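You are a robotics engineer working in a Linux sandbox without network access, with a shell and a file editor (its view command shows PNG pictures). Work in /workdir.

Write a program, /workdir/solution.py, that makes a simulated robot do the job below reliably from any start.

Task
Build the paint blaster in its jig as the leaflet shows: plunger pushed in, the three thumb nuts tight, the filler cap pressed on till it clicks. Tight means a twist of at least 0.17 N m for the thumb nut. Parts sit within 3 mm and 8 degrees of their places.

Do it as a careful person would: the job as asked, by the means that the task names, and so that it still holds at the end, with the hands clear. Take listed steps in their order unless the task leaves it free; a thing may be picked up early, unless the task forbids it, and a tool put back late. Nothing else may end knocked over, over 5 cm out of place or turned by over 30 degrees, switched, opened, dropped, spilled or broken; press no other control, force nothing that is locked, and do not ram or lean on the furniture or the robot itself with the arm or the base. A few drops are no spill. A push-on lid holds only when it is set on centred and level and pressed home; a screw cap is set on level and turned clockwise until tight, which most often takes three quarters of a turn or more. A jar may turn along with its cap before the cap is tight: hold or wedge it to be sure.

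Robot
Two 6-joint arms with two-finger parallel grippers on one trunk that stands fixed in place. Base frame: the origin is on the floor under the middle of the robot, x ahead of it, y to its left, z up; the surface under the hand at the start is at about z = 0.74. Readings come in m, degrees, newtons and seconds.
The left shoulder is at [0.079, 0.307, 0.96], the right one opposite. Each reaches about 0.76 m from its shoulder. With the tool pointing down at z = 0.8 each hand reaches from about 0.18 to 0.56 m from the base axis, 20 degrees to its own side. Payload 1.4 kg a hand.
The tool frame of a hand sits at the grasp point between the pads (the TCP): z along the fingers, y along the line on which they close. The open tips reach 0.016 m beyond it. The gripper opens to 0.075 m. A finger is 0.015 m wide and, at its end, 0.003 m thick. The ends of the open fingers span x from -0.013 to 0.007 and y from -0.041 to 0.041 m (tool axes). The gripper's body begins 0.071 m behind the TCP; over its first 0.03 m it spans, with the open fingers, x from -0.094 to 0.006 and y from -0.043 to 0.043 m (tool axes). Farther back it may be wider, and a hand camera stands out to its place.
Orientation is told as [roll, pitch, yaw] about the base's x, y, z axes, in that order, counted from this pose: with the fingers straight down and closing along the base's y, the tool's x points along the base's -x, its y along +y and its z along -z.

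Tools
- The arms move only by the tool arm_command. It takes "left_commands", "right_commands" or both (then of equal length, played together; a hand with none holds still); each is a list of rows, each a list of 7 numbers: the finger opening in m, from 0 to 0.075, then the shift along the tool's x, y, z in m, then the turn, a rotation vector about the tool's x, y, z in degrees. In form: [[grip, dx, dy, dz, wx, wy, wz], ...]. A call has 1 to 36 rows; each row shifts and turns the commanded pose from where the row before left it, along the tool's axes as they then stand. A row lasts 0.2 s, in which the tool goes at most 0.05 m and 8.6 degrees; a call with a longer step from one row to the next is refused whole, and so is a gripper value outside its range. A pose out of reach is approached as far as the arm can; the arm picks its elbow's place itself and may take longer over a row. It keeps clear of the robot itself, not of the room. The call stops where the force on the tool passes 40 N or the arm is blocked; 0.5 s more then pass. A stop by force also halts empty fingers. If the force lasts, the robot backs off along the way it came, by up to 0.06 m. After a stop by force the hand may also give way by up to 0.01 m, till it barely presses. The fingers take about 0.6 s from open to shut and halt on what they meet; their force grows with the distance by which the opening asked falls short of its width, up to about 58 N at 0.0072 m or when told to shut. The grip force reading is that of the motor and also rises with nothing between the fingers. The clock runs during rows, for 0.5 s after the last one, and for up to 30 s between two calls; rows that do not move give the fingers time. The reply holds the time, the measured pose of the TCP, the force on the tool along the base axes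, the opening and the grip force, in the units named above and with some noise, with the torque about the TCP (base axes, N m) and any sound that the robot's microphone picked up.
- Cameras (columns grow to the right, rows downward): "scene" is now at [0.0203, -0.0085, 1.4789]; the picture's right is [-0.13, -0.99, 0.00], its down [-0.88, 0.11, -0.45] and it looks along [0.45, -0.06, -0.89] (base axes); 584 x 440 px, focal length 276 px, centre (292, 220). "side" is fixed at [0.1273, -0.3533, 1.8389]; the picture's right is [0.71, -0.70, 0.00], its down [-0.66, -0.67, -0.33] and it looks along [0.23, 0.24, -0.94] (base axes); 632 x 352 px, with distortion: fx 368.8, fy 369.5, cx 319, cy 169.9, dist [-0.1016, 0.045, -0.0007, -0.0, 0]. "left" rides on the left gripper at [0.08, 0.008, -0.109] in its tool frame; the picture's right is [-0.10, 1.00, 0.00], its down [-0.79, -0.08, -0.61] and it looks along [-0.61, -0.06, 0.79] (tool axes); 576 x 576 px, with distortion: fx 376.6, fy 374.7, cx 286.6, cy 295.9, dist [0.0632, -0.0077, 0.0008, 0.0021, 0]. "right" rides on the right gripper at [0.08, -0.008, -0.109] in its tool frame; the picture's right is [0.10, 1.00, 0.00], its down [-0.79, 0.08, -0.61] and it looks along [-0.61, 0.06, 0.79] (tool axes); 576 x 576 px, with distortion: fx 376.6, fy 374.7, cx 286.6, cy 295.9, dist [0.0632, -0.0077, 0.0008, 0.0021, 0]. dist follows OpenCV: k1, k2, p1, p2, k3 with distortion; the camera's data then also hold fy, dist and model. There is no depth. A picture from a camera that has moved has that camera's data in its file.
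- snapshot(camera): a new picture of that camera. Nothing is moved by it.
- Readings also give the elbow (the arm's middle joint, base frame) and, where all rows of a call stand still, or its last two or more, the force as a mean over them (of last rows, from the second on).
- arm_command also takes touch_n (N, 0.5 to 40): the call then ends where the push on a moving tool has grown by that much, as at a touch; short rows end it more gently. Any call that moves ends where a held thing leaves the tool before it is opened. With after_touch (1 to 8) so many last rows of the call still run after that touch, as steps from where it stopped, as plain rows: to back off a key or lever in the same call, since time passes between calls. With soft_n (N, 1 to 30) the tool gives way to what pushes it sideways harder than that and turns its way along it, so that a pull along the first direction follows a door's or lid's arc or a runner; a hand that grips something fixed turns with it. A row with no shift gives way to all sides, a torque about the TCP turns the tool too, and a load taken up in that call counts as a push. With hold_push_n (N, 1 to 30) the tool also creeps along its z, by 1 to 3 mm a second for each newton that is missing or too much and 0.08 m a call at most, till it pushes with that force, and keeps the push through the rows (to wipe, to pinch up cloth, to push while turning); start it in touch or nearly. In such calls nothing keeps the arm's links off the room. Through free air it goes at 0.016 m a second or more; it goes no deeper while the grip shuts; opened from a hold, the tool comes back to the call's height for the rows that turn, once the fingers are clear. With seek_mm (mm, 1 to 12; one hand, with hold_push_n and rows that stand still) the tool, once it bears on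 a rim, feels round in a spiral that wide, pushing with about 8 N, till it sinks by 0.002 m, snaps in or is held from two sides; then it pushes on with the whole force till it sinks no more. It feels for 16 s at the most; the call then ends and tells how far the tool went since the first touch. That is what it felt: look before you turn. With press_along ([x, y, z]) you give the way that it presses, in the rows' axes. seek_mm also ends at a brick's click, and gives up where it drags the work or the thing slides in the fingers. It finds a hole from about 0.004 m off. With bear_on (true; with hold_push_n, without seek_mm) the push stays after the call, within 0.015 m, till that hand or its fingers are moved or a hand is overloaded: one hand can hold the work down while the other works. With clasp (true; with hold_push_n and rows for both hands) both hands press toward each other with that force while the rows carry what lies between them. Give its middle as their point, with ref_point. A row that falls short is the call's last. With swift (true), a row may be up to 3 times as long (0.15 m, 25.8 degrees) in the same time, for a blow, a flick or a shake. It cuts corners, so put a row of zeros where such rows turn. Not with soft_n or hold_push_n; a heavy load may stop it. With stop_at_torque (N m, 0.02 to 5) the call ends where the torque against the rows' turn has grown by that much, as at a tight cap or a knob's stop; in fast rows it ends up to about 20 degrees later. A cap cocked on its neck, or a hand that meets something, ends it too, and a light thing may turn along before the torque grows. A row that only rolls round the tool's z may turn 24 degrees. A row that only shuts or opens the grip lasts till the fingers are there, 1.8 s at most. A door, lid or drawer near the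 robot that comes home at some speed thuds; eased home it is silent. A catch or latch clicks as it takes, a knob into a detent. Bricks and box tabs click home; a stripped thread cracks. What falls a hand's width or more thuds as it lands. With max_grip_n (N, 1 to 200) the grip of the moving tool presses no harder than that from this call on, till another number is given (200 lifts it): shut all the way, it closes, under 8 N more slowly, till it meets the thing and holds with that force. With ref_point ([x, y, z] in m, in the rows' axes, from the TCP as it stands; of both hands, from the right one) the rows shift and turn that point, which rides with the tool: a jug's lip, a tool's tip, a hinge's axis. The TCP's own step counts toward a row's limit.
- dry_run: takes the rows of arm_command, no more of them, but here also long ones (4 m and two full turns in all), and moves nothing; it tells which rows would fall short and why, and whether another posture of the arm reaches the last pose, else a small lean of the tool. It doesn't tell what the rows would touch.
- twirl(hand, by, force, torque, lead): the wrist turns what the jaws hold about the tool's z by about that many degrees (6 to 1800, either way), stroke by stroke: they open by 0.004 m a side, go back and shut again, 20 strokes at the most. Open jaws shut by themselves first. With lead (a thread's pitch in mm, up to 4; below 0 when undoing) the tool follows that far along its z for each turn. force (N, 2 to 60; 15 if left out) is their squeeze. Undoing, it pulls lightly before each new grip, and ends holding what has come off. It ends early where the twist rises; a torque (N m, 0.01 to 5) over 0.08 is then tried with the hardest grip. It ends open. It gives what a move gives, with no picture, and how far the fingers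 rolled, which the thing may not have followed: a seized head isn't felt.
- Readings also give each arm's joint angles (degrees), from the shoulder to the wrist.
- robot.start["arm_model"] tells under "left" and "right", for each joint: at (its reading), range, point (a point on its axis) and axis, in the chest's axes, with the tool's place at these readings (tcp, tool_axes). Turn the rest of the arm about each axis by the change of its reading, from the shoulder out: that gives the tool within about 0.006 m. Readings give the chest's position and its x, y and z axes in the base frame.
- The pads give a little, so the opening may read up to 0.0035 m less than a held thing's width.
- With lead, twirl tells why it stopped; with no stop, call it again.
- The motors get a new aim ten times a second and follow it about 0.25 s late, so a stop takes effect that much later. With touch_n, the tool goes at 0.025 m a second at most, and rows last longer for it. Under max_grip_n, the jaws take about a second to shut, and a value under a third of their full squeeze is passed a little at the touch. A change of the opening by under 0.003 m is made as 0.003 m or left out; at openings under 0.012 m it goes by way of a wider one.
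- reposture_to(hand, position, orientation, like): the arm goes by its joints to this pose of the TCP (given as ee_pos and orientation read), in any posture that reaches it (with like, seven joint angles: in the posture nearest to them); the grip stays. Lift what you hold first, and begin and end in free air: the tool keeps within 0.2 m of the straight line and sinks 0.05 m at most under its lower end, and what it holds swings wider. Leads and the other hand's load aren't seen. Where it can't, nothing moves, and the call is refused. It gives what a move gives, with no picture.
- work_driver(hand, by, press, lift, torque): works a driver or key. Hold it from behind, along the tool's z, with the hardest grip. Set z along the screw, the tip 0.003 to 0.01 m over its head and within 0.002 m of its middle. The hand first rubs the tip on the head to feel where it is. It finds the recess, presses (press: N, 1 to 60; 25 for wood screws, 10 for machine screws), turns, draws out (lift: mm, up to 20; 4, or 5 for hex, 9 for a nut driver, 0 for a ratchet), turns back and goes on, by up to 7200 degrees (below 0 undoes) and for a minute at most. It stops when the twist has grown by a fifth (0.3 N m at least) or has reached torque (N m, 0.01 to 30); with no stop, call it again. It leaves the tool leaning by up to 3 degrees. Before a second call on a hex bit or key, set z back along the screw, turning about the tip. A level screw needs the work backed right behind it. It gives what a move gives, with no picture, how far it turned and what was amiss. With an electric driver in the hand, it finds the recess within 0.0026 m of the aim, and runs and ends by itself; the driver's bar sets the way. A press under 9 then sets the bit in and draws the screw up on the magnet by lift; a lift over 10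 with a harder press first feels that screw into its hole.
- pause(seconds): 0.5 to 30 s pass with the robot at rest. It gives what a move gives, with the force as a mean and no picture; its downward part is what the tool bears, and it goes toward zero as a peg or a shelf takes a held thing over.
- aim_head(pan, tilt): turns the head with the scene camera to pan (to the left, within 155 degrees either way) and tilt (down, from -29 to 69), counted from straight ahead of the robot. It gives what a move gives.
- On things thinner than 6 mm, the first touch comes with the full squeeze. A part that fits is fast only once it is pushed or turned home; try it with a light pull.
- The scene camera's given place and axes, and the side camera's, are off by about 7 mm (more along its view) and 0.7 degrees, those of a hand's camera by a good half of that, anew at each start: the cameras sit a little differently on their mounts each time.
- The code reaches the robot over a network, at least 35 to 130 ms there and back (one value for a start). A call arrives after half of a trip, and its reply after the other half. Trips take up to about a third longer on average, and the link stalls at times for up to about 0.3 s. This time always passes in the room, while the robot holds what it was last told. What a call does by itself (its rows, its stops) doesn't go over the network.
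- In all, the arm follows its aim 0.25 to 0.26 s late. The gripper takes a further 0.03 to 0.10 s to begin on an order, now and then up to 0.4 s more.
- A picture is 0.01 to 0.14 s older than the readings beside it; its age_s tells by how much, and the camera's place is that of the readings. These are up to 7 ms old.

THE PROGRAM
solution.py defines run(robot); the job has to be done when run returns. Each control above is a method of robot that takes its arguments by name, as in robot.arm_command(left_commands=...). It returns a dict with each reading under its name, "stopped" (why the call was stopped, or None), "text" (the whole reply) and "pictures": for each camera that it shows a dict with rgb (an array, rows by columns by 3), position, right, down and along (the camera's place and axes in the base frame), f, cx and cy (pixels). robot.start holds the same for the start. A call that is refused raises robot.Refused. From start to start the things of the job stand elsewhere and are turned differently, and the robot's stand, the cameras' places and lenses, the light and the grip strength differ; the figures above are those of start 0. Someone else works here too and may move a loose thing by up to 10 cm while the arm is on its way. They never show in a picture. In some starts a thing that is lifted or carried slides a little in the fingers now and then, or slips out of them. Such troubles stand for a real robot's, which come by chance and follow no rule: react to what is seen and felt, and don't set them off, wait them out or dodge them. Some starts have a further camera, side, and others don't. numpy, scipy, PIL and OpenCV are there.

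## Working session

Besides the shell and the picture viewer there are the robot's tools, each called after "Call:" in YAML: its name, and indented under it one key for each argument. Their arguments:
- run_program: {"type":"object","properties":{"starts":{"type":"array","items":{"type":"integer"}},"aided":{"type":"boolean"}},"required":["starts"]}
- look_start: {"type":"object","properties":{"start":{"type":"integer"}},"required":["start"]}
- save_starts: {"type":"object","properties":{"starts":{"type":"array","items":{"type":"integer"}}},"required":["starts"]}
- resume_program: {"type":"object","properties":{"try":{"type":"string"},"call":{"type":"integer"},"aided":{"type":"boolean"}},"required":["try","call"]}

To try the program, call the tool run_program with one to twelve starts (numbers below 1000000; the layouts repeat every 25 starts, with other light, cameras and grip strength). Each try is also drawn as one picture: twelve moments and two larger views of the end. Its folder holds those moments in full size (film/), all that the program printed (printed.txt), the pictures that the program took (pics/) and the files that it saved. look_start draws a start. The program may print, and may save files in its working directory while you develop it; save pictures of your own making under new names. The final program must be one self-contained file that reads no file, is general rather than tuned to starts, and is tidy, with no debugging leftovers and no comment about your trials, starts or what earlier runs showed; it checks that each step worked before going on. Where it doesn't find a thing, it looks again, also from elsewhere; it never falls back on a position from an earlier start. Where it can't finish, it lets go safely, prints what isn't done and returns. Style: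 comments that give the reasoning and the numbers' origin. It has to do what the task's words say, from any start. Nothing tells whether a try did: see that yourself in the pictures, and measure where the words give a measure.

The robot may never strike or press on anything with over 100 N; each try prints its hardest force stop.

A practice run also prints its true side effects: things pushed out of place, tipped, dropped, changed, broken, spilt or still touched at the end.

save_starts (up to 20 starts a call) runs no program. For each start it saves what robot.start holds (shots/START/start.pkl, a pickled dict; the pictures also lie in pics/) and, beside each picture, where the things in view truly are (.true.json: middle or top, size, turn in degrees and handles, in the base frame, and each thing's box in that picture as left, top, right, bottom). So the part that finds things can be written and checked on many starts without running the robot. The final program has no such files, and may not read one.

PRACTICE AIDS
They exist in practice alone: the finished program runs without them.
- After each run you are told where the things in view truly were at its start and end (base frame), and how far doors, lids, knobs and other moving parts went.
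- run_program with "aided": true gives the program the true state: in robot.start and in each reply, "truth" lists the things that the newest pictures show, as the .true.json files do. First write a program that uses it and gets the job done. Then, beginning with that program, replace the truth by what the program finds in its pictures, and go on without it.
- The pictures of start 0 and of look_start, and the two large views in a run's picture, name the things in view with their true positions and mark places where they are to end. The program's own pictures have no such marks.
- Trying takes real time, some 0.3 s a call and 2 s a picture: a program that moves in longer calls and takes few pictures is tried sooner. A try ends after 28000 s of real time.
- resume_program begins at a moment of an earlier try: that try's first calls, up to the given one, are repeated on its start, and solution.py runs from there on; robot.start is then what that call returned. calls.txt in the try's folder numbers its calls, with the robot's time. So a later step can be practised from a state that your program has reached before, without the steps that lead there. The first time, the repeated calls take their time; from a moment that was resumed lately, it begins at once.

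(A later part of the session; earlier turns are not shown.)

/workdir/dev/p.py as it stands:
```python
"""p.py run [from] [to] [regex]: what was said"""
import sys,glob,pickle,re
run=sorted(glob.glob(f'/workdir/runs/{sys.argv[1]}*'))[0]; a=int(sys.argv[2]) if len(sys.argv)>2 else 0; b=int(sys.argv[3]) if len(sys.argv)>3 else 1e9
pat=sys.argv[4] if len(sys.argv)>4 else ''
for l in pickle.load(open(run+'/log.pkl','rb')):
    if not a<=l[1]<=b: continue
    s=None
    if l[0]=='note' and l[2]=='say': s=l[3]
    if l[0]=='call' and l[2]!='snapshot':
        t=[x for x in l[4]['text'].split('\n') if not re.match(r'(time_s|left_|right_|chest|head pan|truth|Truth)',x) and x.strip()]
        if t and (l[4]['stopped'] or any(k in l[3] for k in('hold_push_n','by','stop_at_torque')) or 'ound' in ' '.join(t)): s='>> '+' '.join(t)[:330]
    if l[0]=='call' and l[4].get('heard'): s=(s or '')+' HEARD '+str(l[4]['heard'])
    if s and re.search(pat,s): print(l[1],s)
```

```bash
cd /workdir; python dev/p.py 023_start53 0 420 'FOUND|PLAN|AGAIN|take|touched|nudge|RESULT|REDO|BORE|>>|HEARD|width' | sed 's/np.float64//g' | cut -c1-260
```

```text
40 BORE 3.00
40 FOUND [('thumb nut', [358.0, 77.0, 746.0], (0.78), True), ('pump cylinder', [661.0, -127.0, 754.0], (0.69), True), ('thumb nut', [350.0, 145.0, 746.0], (0.78), True), ('barrel', [679.0, -126.0, 748.0], (0.38), False), ('trigger', [561.0, -112.0, 746.0], (0.
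40 PLAN air chamber left 35 22 True
43 take air chamber 22 0.74 [-3.9 -7.7 0.9 -0.9 0.2 0.2]
45 take air chamber 0 0.69 [1.2 1.0 1.7 -0.8 0.1 0.4]
46 AGAIN air chamber the fingers came down on something
52 FOUND [('air chamber', [484.0, -133.0, 753.0], (0.74), True)] MISSING []
52 PLAN air chamber left 35 22 True
55 take air chamber 22 0.75 [-1.2 -7.8 1.2 -0.9 0.1 -0.3]
57 take air chamber 0 0.65 [-0.9 0.0 1.9 -0.9 0.3 0.2]
58 AGAIN air chamber the fingers came down on something
64 FOUND [('air chamber', [483.0, -133.0, 753.0], (0.52), True)] MISSING []
64 PLAN air chamber left 35 22 True
67 take air chamber 22 0.75 [-1.5 -8.7 1.0 -0.9 -0.1 0.6]
69 take air chamber 0 0.66 [0.9 0.7 1.9 -0.8 0.1 0.4]
70 touched 3.80
74 width 21.40 22
87 RESULT air chamber 0.49 [ 0.38 -0.05 -0.01  1.2  -0.07 -0.12] True
87 PLAN valve block right 20 30 False
90 take valve block 22 0.63 [2.6 -2.2 0.4 -0.2 -0.1 0.3]
92 take valve block 0 0.52 [-0.4 1.2 0.3 -0.1 -0.1 0.3]
93 touched 0.63
95 width 29.50 30
102 PLAN valve block left 10 30 True
105 take valve block 22 0.57 [-7.1 -8.7 -0.0 0.2 -0.2 2.8]
107 take valve block 0 0.53 [-0.0 0.2 0.0 0.3 -0.3 0.2]
108 AGAIN valve block the fingers came down on something
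114 FOUND [] MISSING ['valve block']
116 FOUND [('valve block', [362.0, -70.0, 752.0], (0.5), True)] MISSING []
116 PLAN valve block left 20 30 True
119 take valve block 22 0.53 [0.8 0.7 -0.2 0.2 -0.4 0.1]
121 take valve block 0 0.50 [0.0 0.1 -0.0 0.5 -0.4 0.2]
122 AGAIN valve block the fingers came down on something
128 FOUND [] MISSING ['valve block']
130 FOUND [('valve block', [362.0, -70.0, 752.0], (0.36), False)] MISSING ['valve block']
132 FOUND [('valve block', [362.0, -70.0, 752.0], (0.37), False), ('valve block', [362.0, -70.0, 752.0], (0.38), True)] MISSING []
132 PLAN valve block left 28 30 True
135 take valve block 22 0.53 [0.7 0.6 -0.1 0.3 -0.3 -0.0]
137 take valve block 0 0.48 [0.0 -0.1 0.1 0.3 -0.2 0.2]
138 touched 2.20
140 width 29.50 30
155 RESULT valve block 0.56 [ 0.11 -0.55  0.02  0.21 -0.76 -0.24] True
155 PLAN pump cylinder right 35 24.40 True
158 take pump cylinder 22 0.57 [-3.7 0.8 0.3 -0.1 0.3 -0.5]
160 take pump cylinder 0 0.52 [-0.3 0.7 0.4 0.2 0.5 0.1]
161 touched 0.12
165 width 23.20 24.40
178 RESULT pump cylinder 0.45 [ 0.24 -0.09 -0.06  0.36 -0.29  0.13] True
178 nudge plunger (210, 60, 0) 30.69 0.00
181 take plunger 22 0.66 [-2.3 -1.6 1.8 -0.0 0.1 2.7]
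183 take plunger 0 0.61 [0.1 -0.0 -1.7 0.6 -1.6 0.4]
188 FOUND [('plunger', [714.0, 454.0, 747.0], (0.42), True)] MISSING []
188 nudge plunger (240, 60, -50) 77.93 52.79
190 take plunger 22 0.36 [4.8 -1.3 0.3 -2.8 -3.9 1.3]
192 take plunger 0 0.32 [-2.4 -2.5 2.6 1.5 0.9 2.4]
193 touched 2.65
200 FOUND [('plunger', [683.0, 406.0, 746.0], (0.46), True)] MISSING []
200 PLAN plunger left 46 22 True
202 take plunger 22 0.55 [2.7 -2.2 1.5 0.3 -1.1 3.7]
204 take plunger 0 0.40 [0.0 -0.4 1.1 0.8 0.3 2.4]
205 touched 2.59
209 width 21.10 22
226 RESULT plunger 0.47 [-2.67 -1.33 -0.05 -9.86  0.76  3.46] True
228 RESULT plunger 0.47 [-3.22  0.14 -0.01 -0.67  0.74 -0.02] True
228 REDO plunger
230 take plunger 22 0.28 [-0.8 -3.2 -0.1 -0.1 0.1 6.7]
230 AGAIN plunger the plunger is not where it was
232 FOUND [] MISSING ['plunger']
234 FOUND [] MISSING ['plunger']
236 FOUND [] MISSING ['plunger']
238 FOUND [] MISSING ['plunger']
275 FOUND [('plunger', [293.0, 120.0, 748.0], (0.3), True)] MISSING []
275 PLAN plunger right 20 22 True
277 take plunger 22 0.07 [0.3 4.7 0.7 17.6 2.6 3.5]
277 AGAIN plunger the plunger is not where it was
283 FOUND [] MISSING ['plunger']
285 FOUND [] MISSING ['plunger']
287 FOUND [] MISSING ['plunger']
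289 FOUND [] MISSING ['plunger']
326 FOUND [('plunger', [426.0, -38.0, 748.0], (0.25), False), ('plunger', [294.0, 119.0, 748.0], (0.28), True), ('plunger', [313.0, -98.0, 747.0], (0.23), False)] MISSING []
326 PLAN plunger right 20 22 True
328 take plunger 22 0.15 [2.9 -0.3 0.0 -2.8 0.6 -1.9]
328 AGAIN plunger the plunger is not where it was
334 FOUND [] MISSING ['plunger']
336 FOUND [] MISSING ['plunger']
338 FOUND [] MISSING ['plunger']
340 FOUND [] MISSING ['plunger']
377 FOUND [('plunger', [294.0, 119.0, 748.0], (0.2), False), ('plunger', [327.0, -80.0, 748.0], (0.22), False), ('plunger', [337.0, -51.0, 748.0], (0.09), False), ('plunger', [392.0, 11.0, 748.0], (0.17), False)] MISSING ['plunger']
415 FOUND [('plunger', [320.0, -136.0, 747.0], (0.19), False)] MISSING ['plunger']
```

View /workdir/runs/023_start53/film.png

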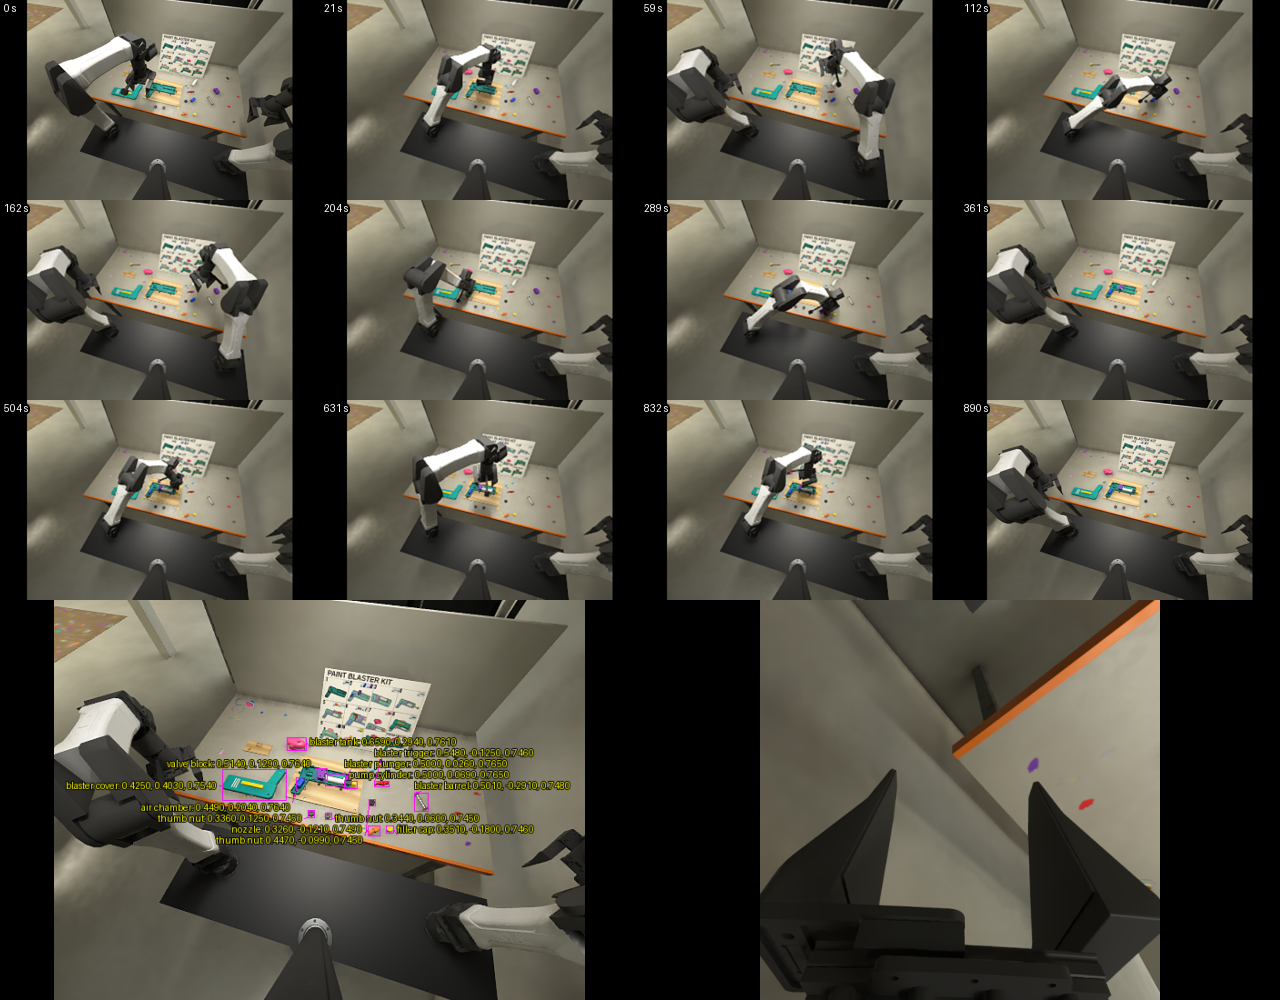

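```bash
cd /workdir; ls; wc -l src/*; ls dev; ls -d */ | head -50
```

```text
bak
dev
pics
runs
shots
solution.py
src
start0
tmp
  142 src/a_geom.py
  412 src/b_vision.py
  167 src/c_models.py
  235 src/d_arm.py
  200 src/e_bench.py
  153 src/f_find.py
  222 src/g_plan.py
  303 src/h_handle.py
   76 src/i_job.py
 1910 total
ba.py
build.py
cam.py
ed.py
err2.py
errfit.py
exp_base.py
fingerfit.py
fric.py
hooks.py
kin.py
lib.py
mont.py
old_vision.py
p.py
partfit.py
parts_data.py
rect.py
shellfit.py
shellfit2.py
stiff.py
sweep.py
t.py
t2.py
t3.py
t4.py
t5.py
tr.py
truth.py
x_fric.py
x_full.py
x_keep.py
x_nut.py
x_stiff.py
x_survey.py
x_try.py
bak/
dev/
pics/
runs/
shots/
src/
start0/
tmp/
```

```bash
cd /workdir; cat src/a_geom.py src/b_vision.py
```

```text
import collections
import functools
import itertools

import cv2
import numpy as np
from scipy.spatial.transform import Rotation

# ---------------------------------------------------------------------------------------------
# Geometry. All lengths are in mm and all poses are 4 x 4 matrices; only Arm talks in metres.
# ---------------------------------------------------------------------------------------------
X, Y, Z = np.eye(3)


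def unit(v):
    v = np.asarray(v, float)
    return v / np.maximum(np.linalg.norm(v, axis=-1, keepdims=True), 1e-12)


def rot(v):
    """Rotation matrix of a rotation vector in radians."""
    return cv2.Rodrigues(np.array(v, float))[0]


def rotvec(R):
    return Rotation.from_matrix(R[:3, :3]).as_rotvec()


def pose(R=None, p=(0, 0, 0)):
    T = np.eye(4)
    T[:3, 3] = p
    if R is not None:
        T[:3, :3] = R
    return T


def shift(x=0.0, y=0.0, z=0.0):
    return pose(None, (x, y, z))


def turn(axis, degrees):
    return pose(rot(unit(axis) * np.radians(degrees)))


def flat(x, y, z, yaw):
    return shift(x, y, z) @ turn(Z, yaw)


def inv(T):
    return pose(T[:3, :3].T, -T[:3, :3].T @ T[:3, 3])


def apply(T, P):
    return np.asarray(P, float) @ T[:3, :3].T + T[:3, 3]


def twist(v):
    """The pose of a small motion: a shift in mm, then a rotation vector in radians."""
    return pose(rot(v[3:]), v[:3])


def untwist(T):
    return np.r_[T[:3, 3], rotvec(T)]


def yaw_of(T):
    return np.degrees(np.arctan2(T[1, 0], T[0, 0]))


def tilt_of(T):
    return np.degrees(np.arccos(np.clip(T[2, 2], -1, 1)))


def wrap(degrees, period=360.0):
    return (degrees + period / 2) % period - period / 2


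def gap(A, B):
    """Distance in mm and angle in degrees between two poses."""
    d = untwist(inv(A) @ B)
    return np.linalg.norm(d[:3]), np.degrees(np.linalg.norm(d[3:]))


def square_up(R):
    u, _, vt = np.linalg.svd(np.array(R, float))
    return u @ vt


# A solid is convex and given as a stack of rings of points: an array (rings, corners, 3).
def prism(outline, z0, z1):
    o = np.array(outline, float)
    return np.array([np.c_[o, np.full(len(o), z)] for z in (z0, z1)])


def box(x0, x1, y0, y1, z0, z1):
    return prism([(x0, y0), (x1, y0), (x1, y1), (x0, y1)], z0, z1)


def lathe(x, y, profile, n=16, phase=0.0):
    """Round solid about a vertical axis; the profile lists (radius, height)."""
    a = (np.arange(n) + phase) * 2 * np.pi / n
    return np.array([np.c_[x + r * np.cos(a), y + r * np.sin(a), np.full(n, z)] for r, z in profile])


def post(x, y, r, z0, z1, n=16):
    return lathe(x, y, [(r, z0), (r, z1)], n)


def along_x(solid):
    """Lay a solid down, so that its z becomes x (and its x, y become y, z)."""
    return solid[..., [2, 0, 1]]


def inset(outline, d):
    o = np.array(outline, float)
    t = unit(np.roll(o, -1, 0) - o)
    n = np.c_[-t[:, 1], t[:, 0]]
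    m = np.roll(n, 1, 0)
    return o + d * (n + m) / (1 + (n * m).sum(1))[:, None]


def walls(outline, thick, z0, z1, notches=()):
    """Walls inside an anticlockwise outline. A notch is (side, axis, from, to, sill height)."""
    o, i = np.array(outline, float), inset(outline, thick)
    out = []
    for k in range(len(o)):
        k1 = (k + 1) % len(o)
        a, b = o[k], i[k]
        for _, axis, c0, c1, sill in [n for n in notches if n[0] == k]:
            for c, top in ((c0, z1), (c1, sill)):
                a1, b1 = a.copy(), b.copy()
                a1[axis] = b1[axis] = c
                out.append(prism([a, a1, b1, b], z0, top))
                a, b = a1, b1
        out.append(prism([a, o[k1], i[k1], b], z0, z1))
    return out


def pocket(x, y, dx, dy, z0, z1, thick, yaw=0.0):
    """Low walls round an opening of dx by dy with its middle at x, y."""
    a, b = dx / 2 + thick, dy / 2 + thick
    return [apply(flat(x, y, 0, yaw), s) for s in walls([(-a, -b), (a, -b), (a, b), (-a, b)], thick, z0, z1)]
# ---------------------------------------------------------------------------------------------
# Vision: bodies are modelled as convex solids, and their edges are laid over the pictures.
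# ---------------------------------------------------------------------------------------------
# Colours of upward faces as the cameras show them (RGB). They only predict the sign and the hue
# of the step across an edge. The last number is 0 where the brightness can't be foretold: metal
# mirrors the lamps, and white plastic is brighter or darker than the table as the shadows fall.
PAINTS = {
    'table': (178, 174, 160, 1), 'wood': (225, 185, 125, 1), 'teal': (35, 160, 148, 1),
    'blue': (45, 80, 205, 1), 'purple': (115, 45, 165, 1), 'white': (225, 220, 203, 0),
    'orange': (240, 115, 35, 1), 'red': (220, 45, 40, 1), 'pink': (240, 75, 135, 1),
    'yellow': (235, 205, 40, 1), 'black': (50, 50, 50, 1), 'hole': (10, 10, 10, 1),
    'metal': (125, 122, 118, 0), 'rod': (80, 80, 80, 1), 'finger': (48, 47, 44, 1),
}
PAINT_INDEX = {name: i for i, name in enumerate(PAINTS)}
PAINT_RGB = np.array([v[:3] for v in PAINTS.values()], float)
PAINT_SURE = np.array([v[3] for v in PAINTS.values()], bool)
# Brightness and two hue axes of the log of RGB. Shadows shift only the first.
OPPONENT = np.array([[1 / 3, 1 / 3, 1 / 3], [0.8, -0.8, 0], [0.5, 0.5, -1.0]], np.float32)


def tones(rgb):
    return np.log(np.asarray(rgb, np.float32) + 25) @ OPPONENT.T


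def disc(d):
    return cv2.getStructuringElement(cv2.MORPH_ELLIPSE, (int(d) | 1,) * 2)


# The clearances in mm that are told apart; below zero, bodies overlap.
MARGINS = (-2, 0, 1, 2, 3, 4, 6, 9, 13, 18, 25)


class Shape:
    """A body made of convex solids, with points along all its edges."""

    def __init__(self, items, step=2.0, rough=False):
        """items: (solid, name of its paint) pairs. A rough body is known by its texture alone."""
        verts, planes, edges = [], [], []
        for solid, _ in items:
            k, n = solid.shape[:2]
            idx = np.arange(k * n).reshape(k, n) + sum(map(len, verts))
            mid = solid.mean((0, 1))
            nxt = np.roll(solid, -1, 1)
            side = np.cross(nxt[1:] - solid[:-1], solid[1:] - nxt[:-1]).reshape(-1, 3)
            caps = [np.cross(solid[r] - mid, nxt[r] - mid).sum(0) for r in (0, -1)]
            at = np.vstack([((solid[1:] + nxt[:-1]) / 2).reshape(-1, 3), solid[0].mean(0), solid[-1].mean(0)])
            normal = unit(np.vstack([side] + caps))
            normal *= np.where(((at - mid) * normal).sum(1) < 0, -1, 1)[:, None]
            f0 = sum(map(len, planes))
            face = np.arange((k - 1) * n).reshape(k - 1, n) + f0
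            rings = np.vstack([np.full(n, f0 + (k - 1) * n), face, np.full(n, f0 + (k - 1) * n + 1)])
            for parts in ((idx, np.roll(idx, -1, 1), rings[:-1], rings[1:]),
                          (idx[:-1], idx[1:], np.roll(face, 1, 1), face)):
                edges.append(np.stack([a.ravel() for a in np.broadcast_arrays(*parts, len(verts))], 1))
            planes.append(np.c_[normal, -(at * normal).sum(1)])
            verts.append(solid.reshape(-1, 3))
        self.items, self.rough, self.cell = items, rough, step / 2.5
        self.paint = np.array([PAINT_INDEX[name] for _, name in items])
        self.verts, self.planes = np.vstack(verts), np.vstack(planes)
        self.faces = np.array([len(p) for p in planes])
        self.first_face = np.cumsum(self.faces) - self.faces
        self.first_vert = np.cumsum([0] + [len(v) for v in verts[:-1]])
        self.middle = (self.verts.min(0) + self.verts.max(0)) / 2
        self.radius = np.linalg.norm(self.verts - self.middle, axis=1).max()
        e = np.vstack(edges)
        length = np.linalg.norm(self.verts[e[:, 1]] - self.verts[e[:, 0]], axis=1)
        e, length = e[length > 0.3], length[length > 0.3]
        count = np.maximum(1, np.round(length / step)).astype(int)
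        self.frac = np.concatenate([(np.arange(c) + 0.5) / c for c in count])
        e, self.share = np.repeat(e, count, 0), np.repeat(length / count, count)
        a, b = self.verts[e[:, 0]], self.verts[e[:, 1]]
        self.ends, self.owner = e[:, :2], e[:, 4]
        self.points, self.tangents = a + (b - a) * self.frac[:, None], unit(b - a)
        self.n1, self.n2 = self.planes[e[:, 2], :3], self.planes[e[:, 3], :3]
        # Faces that meet at under 35 degrees are facets of something round: no crease shows.
        self.sharp = (self.n1 * self.n2).sum(1) < 0.82

    def depth_of(self, P):
        """How deep the points lie in the body; below zero outside, never more than they are away."""
        d = P @ self.planes[:, :3].T + self.planes[:, 3]
        return -np.maximum.reduceat(d, self.first_face, 1).min(1)

    def skin(self):
        """Points all over the surface, about a twelfth of each solid's size apart."""
        out = []
        for solid, _ in self.items:
            apart = max(1.5, np.ptp(solid, axis=(0, 1)).max() / 12)
            ends = [np.broadcast_to(ring.mean(0), solid[:1].shape) for ring in (solid[0], solid[-1])]
            P = np.concatenate([ends[0], solid, ends[1]])
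            # First from ring to ring, then round each ring.
            for closed in (False, True):
                P = np.concatenate([np.linspace(a, b, int(np.abs(b - a).max() / apart) + 1, endpoint=False)
                                    for a, b in zip(P, np.roll(P, -1, 0) if closed else P[1:])]).swapaxes(0, 1)
            P = P.reshape(-1, 3)
            out.append(P[np.unique(np.round(P / apart * 1.5), axis=0, return_index=True)[1]])
        return np.vstack(out + [self.verts])

    def roofs(self):
        """A map of the body's height, grown by each of the margins, and the place of its first cell."""
        corner = self.verts.min(0)[:2] - MARGINS[-1] - 2 * self.cell
        size = np.ceil((self.verts.max(0)[:2] + MARGINS[-1] + 2 * self.cell - corner) / self.cell).astype(int)
        grid = corner + self.cell * (np.indices(size).reshape(2, -1).T + 0.5)
        # Seen from 100 m above, the rays are as good as parallel.
        depth = cast([(self, pose(np.diag([1, -1, -1]), (0, 0, 1e5)))], np.c_[grid * (1e-5, -1e-5), np.ones(len(grid))])[0]
        roof = np.maximum(1e5 - depth, -1e3).reshape(size).astype(np.float32)
        return np.dstack([(cv2.dilate if m > 0 else cv2.erode)(roof, disc(2 * round(abs(m) / self.cell))) + m
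                          for m in MARGINS]), corner

    def roof_at(self, P):
        roofs, corner = self.roofs
        i, j = np.clip((P[:, :2] - corner) / self.cell, 0, np.array(roofs.shape[:2]) - 1).astype(int).T
        return roofs[i, j]

    def room(self, P):
        """The largest margin that the points keep from the body as they come down on it from above."""
        P = P[P[:, 2] < self.verts[:, 2].max() + MARGINS[-1]]
        free = (self.roof_at(P) < P[:, 2:]).all(0).sum()
        return MARGINS[free - 1] if free else -5


def cast(bodies, rays):
    """First hits of camera rays (z = 1) on (shape, pose in the camera) pairs.

    Gives the depth, the face's normal, the paint and the index of the body (-1: none).
    """
    depth, normal = np.full(len(rays), np.inf), np.zeros((len(rays), 3))
    paint, who = np.zeros(len(rays), int), np.full(len(rays), -1)
    for index, (shape, T) in enumerate(bodies):
        V = apply(T, shape.verts)
        uv = V[:, :2] / np.maximum(V[:, 2:], 1e-3)
        lo, hi = np.minimum.reduceat(uv, shape.first_vert), np.maximum.reduceat(uv, shape.first_vert)
        near = np.nonzero(((rays[:, :2] >= lo.min(0)) & (rays[:, :2] <= hi.max(0))).all(1))[0]
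        u, v = rays[near, :1], rays[near, 1:2]
        r, s = np.nonzero((u >= lo[:, 0]) & (u <= hi[:, 0]) & (v >= lo[:, 1]) & (v <= hi[:, 1]))
        if not len(r):
            continue
        r, count = near[r], shape.faces[s]
        start = np.cumsum(count) - count
        face = np.repeat(shape.first_face[s] - start, count) + np.arange(count.sum())
        n = shape.planes[:, :3] @ T[:3, :3].T
        d = shape.planes[:, 3] - n @ T[:3, 3]
        rate = n[face, 0] * np.repeat(rays[r, 0], count) + n[face, 1] * np.repeat(rays[r, 1], count) + n[face, 2]
        t = -d[face] / np.where(np.abs(rate) < 1e-9, 1e-9, rate)
        inward = rate <= -1e-9
        enter = np.maximum.reduceat(np.where(inward, t, -np.inf), start)
        leave = np.minimum.reduceat(np.where(inward, np.inf, t), start)
        entry = np.maximum.reduceat(np.where(t == np.repeat(enter, count), face, 0), start)
        hit = np.nonzero((enter < leave) & (enter > 0) & (enter < depth[r]))[0]
        hit = hit[np.argsort(-enter[hit])]
        depth[r[hit]], normal[r[hit]] = enter[hit], n[entry[hit]]
        paint[r[hit]], who[r[hit]] = shape.paint[s[hit]], index
    return depth, normal, paint, who


class Picture:
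    """One picture with its lens. `cam` is the camera's pose: as told at first, then as corrected."""

    def __init__(self, data):
        self.rgb = np.asarray(data['rgb'])
        self.size = np.array(self.rgb.shape[1::-1])
        self.f = np.array([data['f'], data.get('fy') or data['f']], float)
        self.c = np.array([data['cx'], data['cy']], float)
        self.dist = np.zeros(5) if data.get('dist') is None else np.array(data['dist'], float)
        axes = np.array([data['right'], data['down'], data['along']], float).T
        self.cam = self.told = pose(square_up(axes), np.array(data['position']) * 1000)
        self.layers = {}

    def project(self, P):
        """Pixels of points given in the camera's frame."""
        z = np.maximum(P[..., 2], 1)
        x, y = P[..., 0] / z, P[..., 1] / z
        r = np.minimum(x * x + y * y, 2.5)
        k1, k2, p1, p2, k3 = self.dist
        g = 1 + r * (k1 + r * (k2 + r * k3))
        return np.stack([x * g + 2 * p1 * x * y + p2 * (r + 2 * x * x),
                         y * g + p1 * (r + 2 * y * y) + 2 * p2 * x * y], -1) * self.f + self.c

    def pixels(self, P):
        return self.project(apply(inv(self.cam), P))

    def rays(self, px):
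        K = np.array([[self.f[0], 0, self.c[0]], [0, self.f[1], self.c[1]], [0, 0, 1]])
        xy = cv2.undistortPoints(np.array(px, float).reshape(-1, 1, 2), K, self.dist).reshape(-1, 2)
        return np.c_[xy, np.ones(len(xy))]

    def on_level(self, px, z):
        """Where the pixels' rays meet the level z."""
        r = self.rays(px) @ self.cam[:3, :3].T
        return self.cam[:3, 3] + r * ((z - self.cam[2, 3]) / np.minimum(r[:, 2:], -1e-3))

    def inside(self, px, margin=3):
        return ((px > margin) & (px < self.size - 1 - margin)).all(-1)

    def scale(self, p):
        """Pixels to the mm at a point."""
        return self.f[0] / max(apply(inv(self.cam), p)[2], 20)

    def layer(self, blur, pitch=0):
        """The picture smoothed; with a pitch in pixels, bright just where it has stripes that fine."""
        if (blur, pitch) not in self.layers:
            image = self.rgb.astype(np.float32)
            if pitch:
                grey = np.log(cv2.GaussianBlur(image.mean(2), (0, 0), 0.6) + 25)
                lines = np.maximum(*(cv2.morphologyEx(grey, op, disc(pitch * 0.8 + 2))
                                     for op in (cv2.MORPH_TOPHAT, cv2.MORPH_BLACKHAT)))
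                lines = cv2.morphologyEx(np.clip((lines - 0.06) / 0.1, 0, 1), cv2.MORPH_CLOSE, disc(pitch * 1.2))
                image = np.dstack([60 + 100 * cv2.morphologyEx(lines, cv2.MORPH_OPEN, disc(pitch * 1.6))] * 3)
            self.layers[blur, pitch] = cv2.GaussianBlur(image, (0, 0), blur)
        return self.layers[blur, pitch]


def sample(image, px):
    px = px.astype(np.float32)
    return cv2.remap(image, px[..., 0], px[..., 1], cv2.INTER_LINEAR, borderMode=cv2.BORDER_REPLICATE)


class Edges:
    """The edge points of one body that should show in a picture, and the colour step across each."""

    def __init__(self, pic, shape, T, others=(), most=600):
        self.pic, self.shape = pic, shape
        # The turns of the spring are 3.4 mm apart.
        self.pitch = max(2, round(3.4 * pic.scale(apply(T, shape.middle)))) if shape.rough else 0
        eye = inv(pic.cam)
        bodies = [(s, eye @ B) for s, B in [(shape, T)] + list(others)]
        T, up = bodies[0][1], eye[:3, 2]
        sight = inv(T)[:3, 3] - shape.points
        a, b = (sight * shape.n1).sum(1) > 0, (sight * shape.n2).sum(1) > 0
        i = np.nonzero((a != b) | (a & shape.sharp))[0]
        P = apply(T, shape.points[i])
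        keep = pic.inside(pic.project(P)) & (P[:, 2] > 20) & (np.hypot(P[:, 0], P[:, 1]) < 1.55 * P[:, 2])
        thin = max(1.0, keep.sum() / most)
        self.framed = keep.mean() if len(keep) else 0.0
        keep = np.nonzero(keep)[0][np.arange(0, keep.sum() - 0.5, thin).astype(int)]
        i, P = i[keep], P[keep]
        # Two rays pass a hair to either side of each point and tell what is seen there.
        across = np.cross(P, shape.tangents[i] @ T[:3, :3].T)
        slant = np.linalg.norm(across, axis=1) / np.linalg.norm(P, axis=1)
        both = np.vstack([P + 0.06 * unit(across), P - 0.06 * unit(across)])
        depth, normal, paint, who = (v.reshape((2, len(i)) + v.shape[1:]) for v in cast(bodies, both / both[:, 2:]))
        # Light comes from above: upright faces get about a third of what level ones get.
        normal[who < 0] = up
        shade = 0.38 + 0.62 * np.clip(normal @ up, -0.2, 1)
        look = tones(PAINT_RGB[paint] * shade[..., None])
        step = look[0] - look[1]
        self.outline = paint[0] != paint[1]
        if shape.rough:
            step = np.outer((who[0] == 0) * 1.0 - (who[1] == 0), X)
        # Shadows change the brightness and not the hue, so the hue leads wherever it changes.
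        coloured = np.linalg.norm(step[:, 1:], axis=1) > 0.3
        sure = PAINT_SURE[paint].all(0) | (paint == PAINT_INDEX['white']).all(0) | shape.rough
        self.gain = np.where(coloured[:, None], (0.3, 1, 1), 1)
        step *= self.gain
        step[~sure, 0] = 0
        # Seen at under 17 degrees, a glossy side mirrors what lies at its foot. Then the foot doesn't
        # show, and the upper edge shows in colours that can't be foretold.
        mirror = ((np.abs((normal * unit(P)).sum(2)) < 0.3) & (np.abs(normal @ up) < 0.5) & (who == 0)).any(0) & shape.sharp[i]
        foot = mirror & self.outline & (np.abs(shape.tangents[i] @ T[:3, :3].T @ up) < 0.5)
        sure &= ~mirror
        self.signed = (coloured & ~mirror) | (sure & (np.linalg.norm(step, axis=1) > 0.15))
        self.step, self.index = unit(step), i
        # An outline between two paints is a true step; a crease is rounded and only shaded.
        self.weight = np.where(self.outline, 1.0, 0.5) * np.minimum(
            thin * shape.share[i] * slant * pic.f[0] / P[:, 2] / 4, 1.5)
        hidden = depth.max(0) < P[:, 2] - 1.0
        self.clear = self.framed * (1 - (hidden & (who > 0).any(0)).sum() / max(len(i), 1))
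        shows = self.signed | (~sure & (self.outline | ((normal[0] * normal[1]).sum(1) < 0.82)))
        own = (who == 0).any(0) & ((who == 0) | (depth > P[:, 2] - 1.0)).all(0)
        self.only(~hidden & ~foot & own & (slant > 0.2) & shows)

    def only(self, keep):
        for name in ('index', 'step', 'gain', 'signed', 'outline', 'weight'):
            setattr(self, name, getattr(self, name)[keep])
        return self

    def lay(self, T):
        """The points' pixels, the normals there, and how a pixel moves as its point moves in the body."""
        T = inv(self.pic.cam) @ T
        P = apply(T, self.shape.points[self.index])
        px = self.pic.project(P)
        slope = np.stack([self.pic.project(P + 0.05 * T[:3, k]) - px for k in range(3)], 2) / 0.05
        t = unit(np.einsum('nij,nj->ni', slope, self.shape.tangents[self.index]))
        return px, np.c_[-t[:, 1], t[:, 0]], slope

    def likeness(self, rise):
        """How much of each rise (points, places, tones) is of the kind that the point expects."""
        rise = rise * self.gain[:, None].astype(np.float32)
        along = np.maximum(np.einsum('nsc,nc->ns', rise, self.step.astype(np.float32)), 0)
        whole = np.sqrt(np.einsum('nsc,nsc->ns', rise, rise)) + 1e-6
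        # Edges between two greys are faint; they count from half the strength on.
        return np.where(self.signed[:, None], along ** 3 / whole ** 2, 2 * whole)

    def match(self, T, reach):
        """Offsets in pixels to the like steps in the picture, sought about `reach` pixels round.

        Also gives how sure each is (0 to 1) and how it changes as the point moves in the body's axes.
        """
        px, n, slope = self.lay(T)
        coarse = max(1, round(reach / 3))
        image = self.pic.layer(0.6 * coarse, self.pitch)
        half = round(2.5 * reach / coarse + 2)
        s = np.arange(-half, half + 0.1, 0.5) * coarse
        line, t = px[:, None] + n[:, None] * s[:, None], n[:, None, ::-1] * (1, -1)
        v = sum(sample(image, line + k * t) for k in (-1.2, 0, 1.2)) / 3
        # Steps are taken relative to one level for each line: a log would pull them to the dark side.
        level = v[:, np.abs(s) <= reach + 1.5].mean(1, keepdims=True) + 25
        g = self.likeness(((v[:, 2:] - v[:, :-2]) / level) @ OPPONENT.T)
        left, mid, right = g[:, :-2], g[:, 1:-1], g[:, 2:]
        at = s[2:-2] + 0.25 * coarse * (left - right) / np.minimum(left - 2 * mid + right, -1e-9)
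        # Each peak votes by its strength (a step of 6% a pixel counts half) and by its nearness.
        vote = np.where((mid >= left) & (mid > right), mid ** 2 / (mid ** 2 + 0.06 ** 2), 0)
        at = np.where(vote > 0, at, 0)
        vote *= np.exp(-0.5 * (at / reach) ** 2)
        total = np.maximum(vote.sum(1), 1e-9)
        offset = (vote * at).sum(1) / total
        spread = (vote * (at - offset[:, None]) ** 2).sum(1) / total
        sure = np.minimum(total, 1) / (1 + spread / (0.4 + 0.25 * reach ** 2))
        return offset, sure, np.einsum('ni,nij->nj', n, slope)


def spread_of(mm, degrees):
    """Six standard deviations, in the units of a twist."""
    return np.r_[np.broadcast_to(mm, 3), np.radians(np.broadcast_to(degrees, 3))]


class Fit:
    """Draws a body's edges onto those in a picture, from coarse to fine.

    The body is expected at `prior`, give or take `spread` along and about the axes of `frame`.
    T is the pose found, score the share of its edges that the picture bears out, and info the
    information that the picture gives on a twist in that frame.
    """

    def __init__(self, pic, shape, T, spread, reach, others=(), frame=None, prior=None, most=600):
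        prior = T if prior is None else prior
        self.frame = F = shift(*apply(prior, shape.middle)) if frame is None else frame
        self.T, self.score, self.info, self.clear, self.length = T, 0.0, np.zeros((6, 6)), 0.0, 0.0
        for reach in [r for r in (24, 16, 11, 7.5, 5, 3.3, 2.2, 1.5) if r <= reach] + [1.0]:
            edges = Edges(pic, shape, self.T, others, most)
            if reach > 3 and edges.outline.sum() > 12:
                edges.only(edges.outline)
            if len(edges.index) < 6:
                self.score = 0.0
                return
            for _ in range(3):
                offset, sure, G = edges.match(self.T, reach)
                B = inv(F) @ self.T
                G = G @ B[:3, :3].T
                J = np.c_[G, np.cross(apply(B, shape.points[edges.index]), G)]
                # The points' errors aren't independent: one of unit weight is taken as good to a pixel.
                w = sure * edges.weight / max(1.0, reach / 2) ** 2
                self.info = J.T @ (J * w[:, None])
                away = untwist(B @ inv(prior) @ F)
                d = np.linalg.solve(self.info + np.diag(spread ** -2.0), J.T @ (w * offset) - away / spread ** 2)
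                self.T = F @ twist(d) @ B
            self.score = np.average(sure, weights=edges.weight)
            self.clear, self.length = edges.clear, 4 * edges.weight.sum()


def search(pic, shape, T, radius, turns, others=(), count=4, pivot=None):
    """The likeliest poses of a body that lies as at T, but shifted and turned on its level."""
    middle = apply(T, shape.middle if pivot is None else pivot)
    scale = pic.scale(middle)
    # The grid is a 15th of the body's radius wide, but between 1.3 and 5 pixels.
    cell = np.clip(shape.radius * scale / 15, 1.3, 5)
    steps = np.arange(-round(radius * scale / cell), round(radius * scale / cell) + 1) * cell / scale
    grid = np.array([(x, y, 0) for x in steps for y in steps if np.hypot(x, y) <= radius + 1])
    eye, found, slopes = inv(pic.cam), [], None
    for angle in turns:
        B = shift(*middle) @ turn(Z, angle) @ shift(*-middle) @ T
        edges = Edges(pic, shape, B, most=160)
        if len(edges.index) < 8:
            continue
        if slopes is None:
            blur = round(cell * 0.6, 1)
            slopes = np.dstack(np.gradient(tones(pic.layer(blur, edges.pitch)) * (blur / 0.6) ** 0.5, axis=(1, 0)))
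        n = edges.lay(B)[1].astype(np.float32)[:, None]
        px = pic.project(apply(eye @ B, shape.points[edges.index])[:, None] + grid @ eye[:3, :3].T)
        g = slopes[tuple(np.clip(px + 0.5, 0, pic.size - 1).astype(int).T[::-1].swapaxes(1, 2))]
        like = edges.likeness(g[..., :3] * n[..., :1] + g[..., 3:] * n[..., 1:])
        stray = edges.likeness(g[..., :3] * n[..., 1:] - g[..., 3:] * n[..., :1])
        # A step counts if it runs along the edge, not across it.
        vote = like ** 2 / (like ** 2 + 6 * stray ** 2 + 0.04 ** 2) * pic.inside(px)
        score = edges.weight @ vote / edges.weight.sum()
        for k in np.argsort(-score)[:12]:
            found.append((score[k], shift(*grid[k]) @ B))
    best = []
    for _, B in sorted(found, key=lambda f: -f[0]):
        if all(np.abs(apply(B, shape.verts) - apply(C, shape.verts)).max() > 3.5 * cell / scale for C in best):
            best.append(B)
            if len(best) == count:
                break
    return [Fit(pic, shape, B, spread_of((6, 6, 1.5), (0.7, 0.7, 8)), 1.7 * cell, others, most=250) for B in best]


def patches(mask):
    """The pixels of each connected patch of a mask, the largest first."""
    count, labels, stats, _ = cv2.connectedComponentsWithStats(mask.astype(np.uint8))
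    return [np.argwhere(labels == k)[:, ::-1] for k in 1 + np.argsort(-stats[1:count, 4]) if stats[k, 4] >= 12]


def hued(pic, paint, table):
    """A mask of the pixels in that paint. The hue is counted from the table's, which undoes a colour cast."""
    hue = tones(pic.layer(0.6))[..., 1:]
    hue = hue - np.median(hue[table], axis=0)
    like = (tones(PAINTS[paint][:3]) - tones(PAINTS['table'][:3]))[1:]
    along = hue @ like / (like @ like)
    # The nearest two paints, yellow and orange, are 21 degrees of hue apart.
    same = (along > 0.45) & (along < 1.9) & (hue @ unit(like) > np.cos(np.radians(19)) * np.linalg.norm(hue, axis=2))
    return cv2.morphologyEx(same.astype(np.uint8), cv2.MORPH_OPEN, disc(3)) > 0
```

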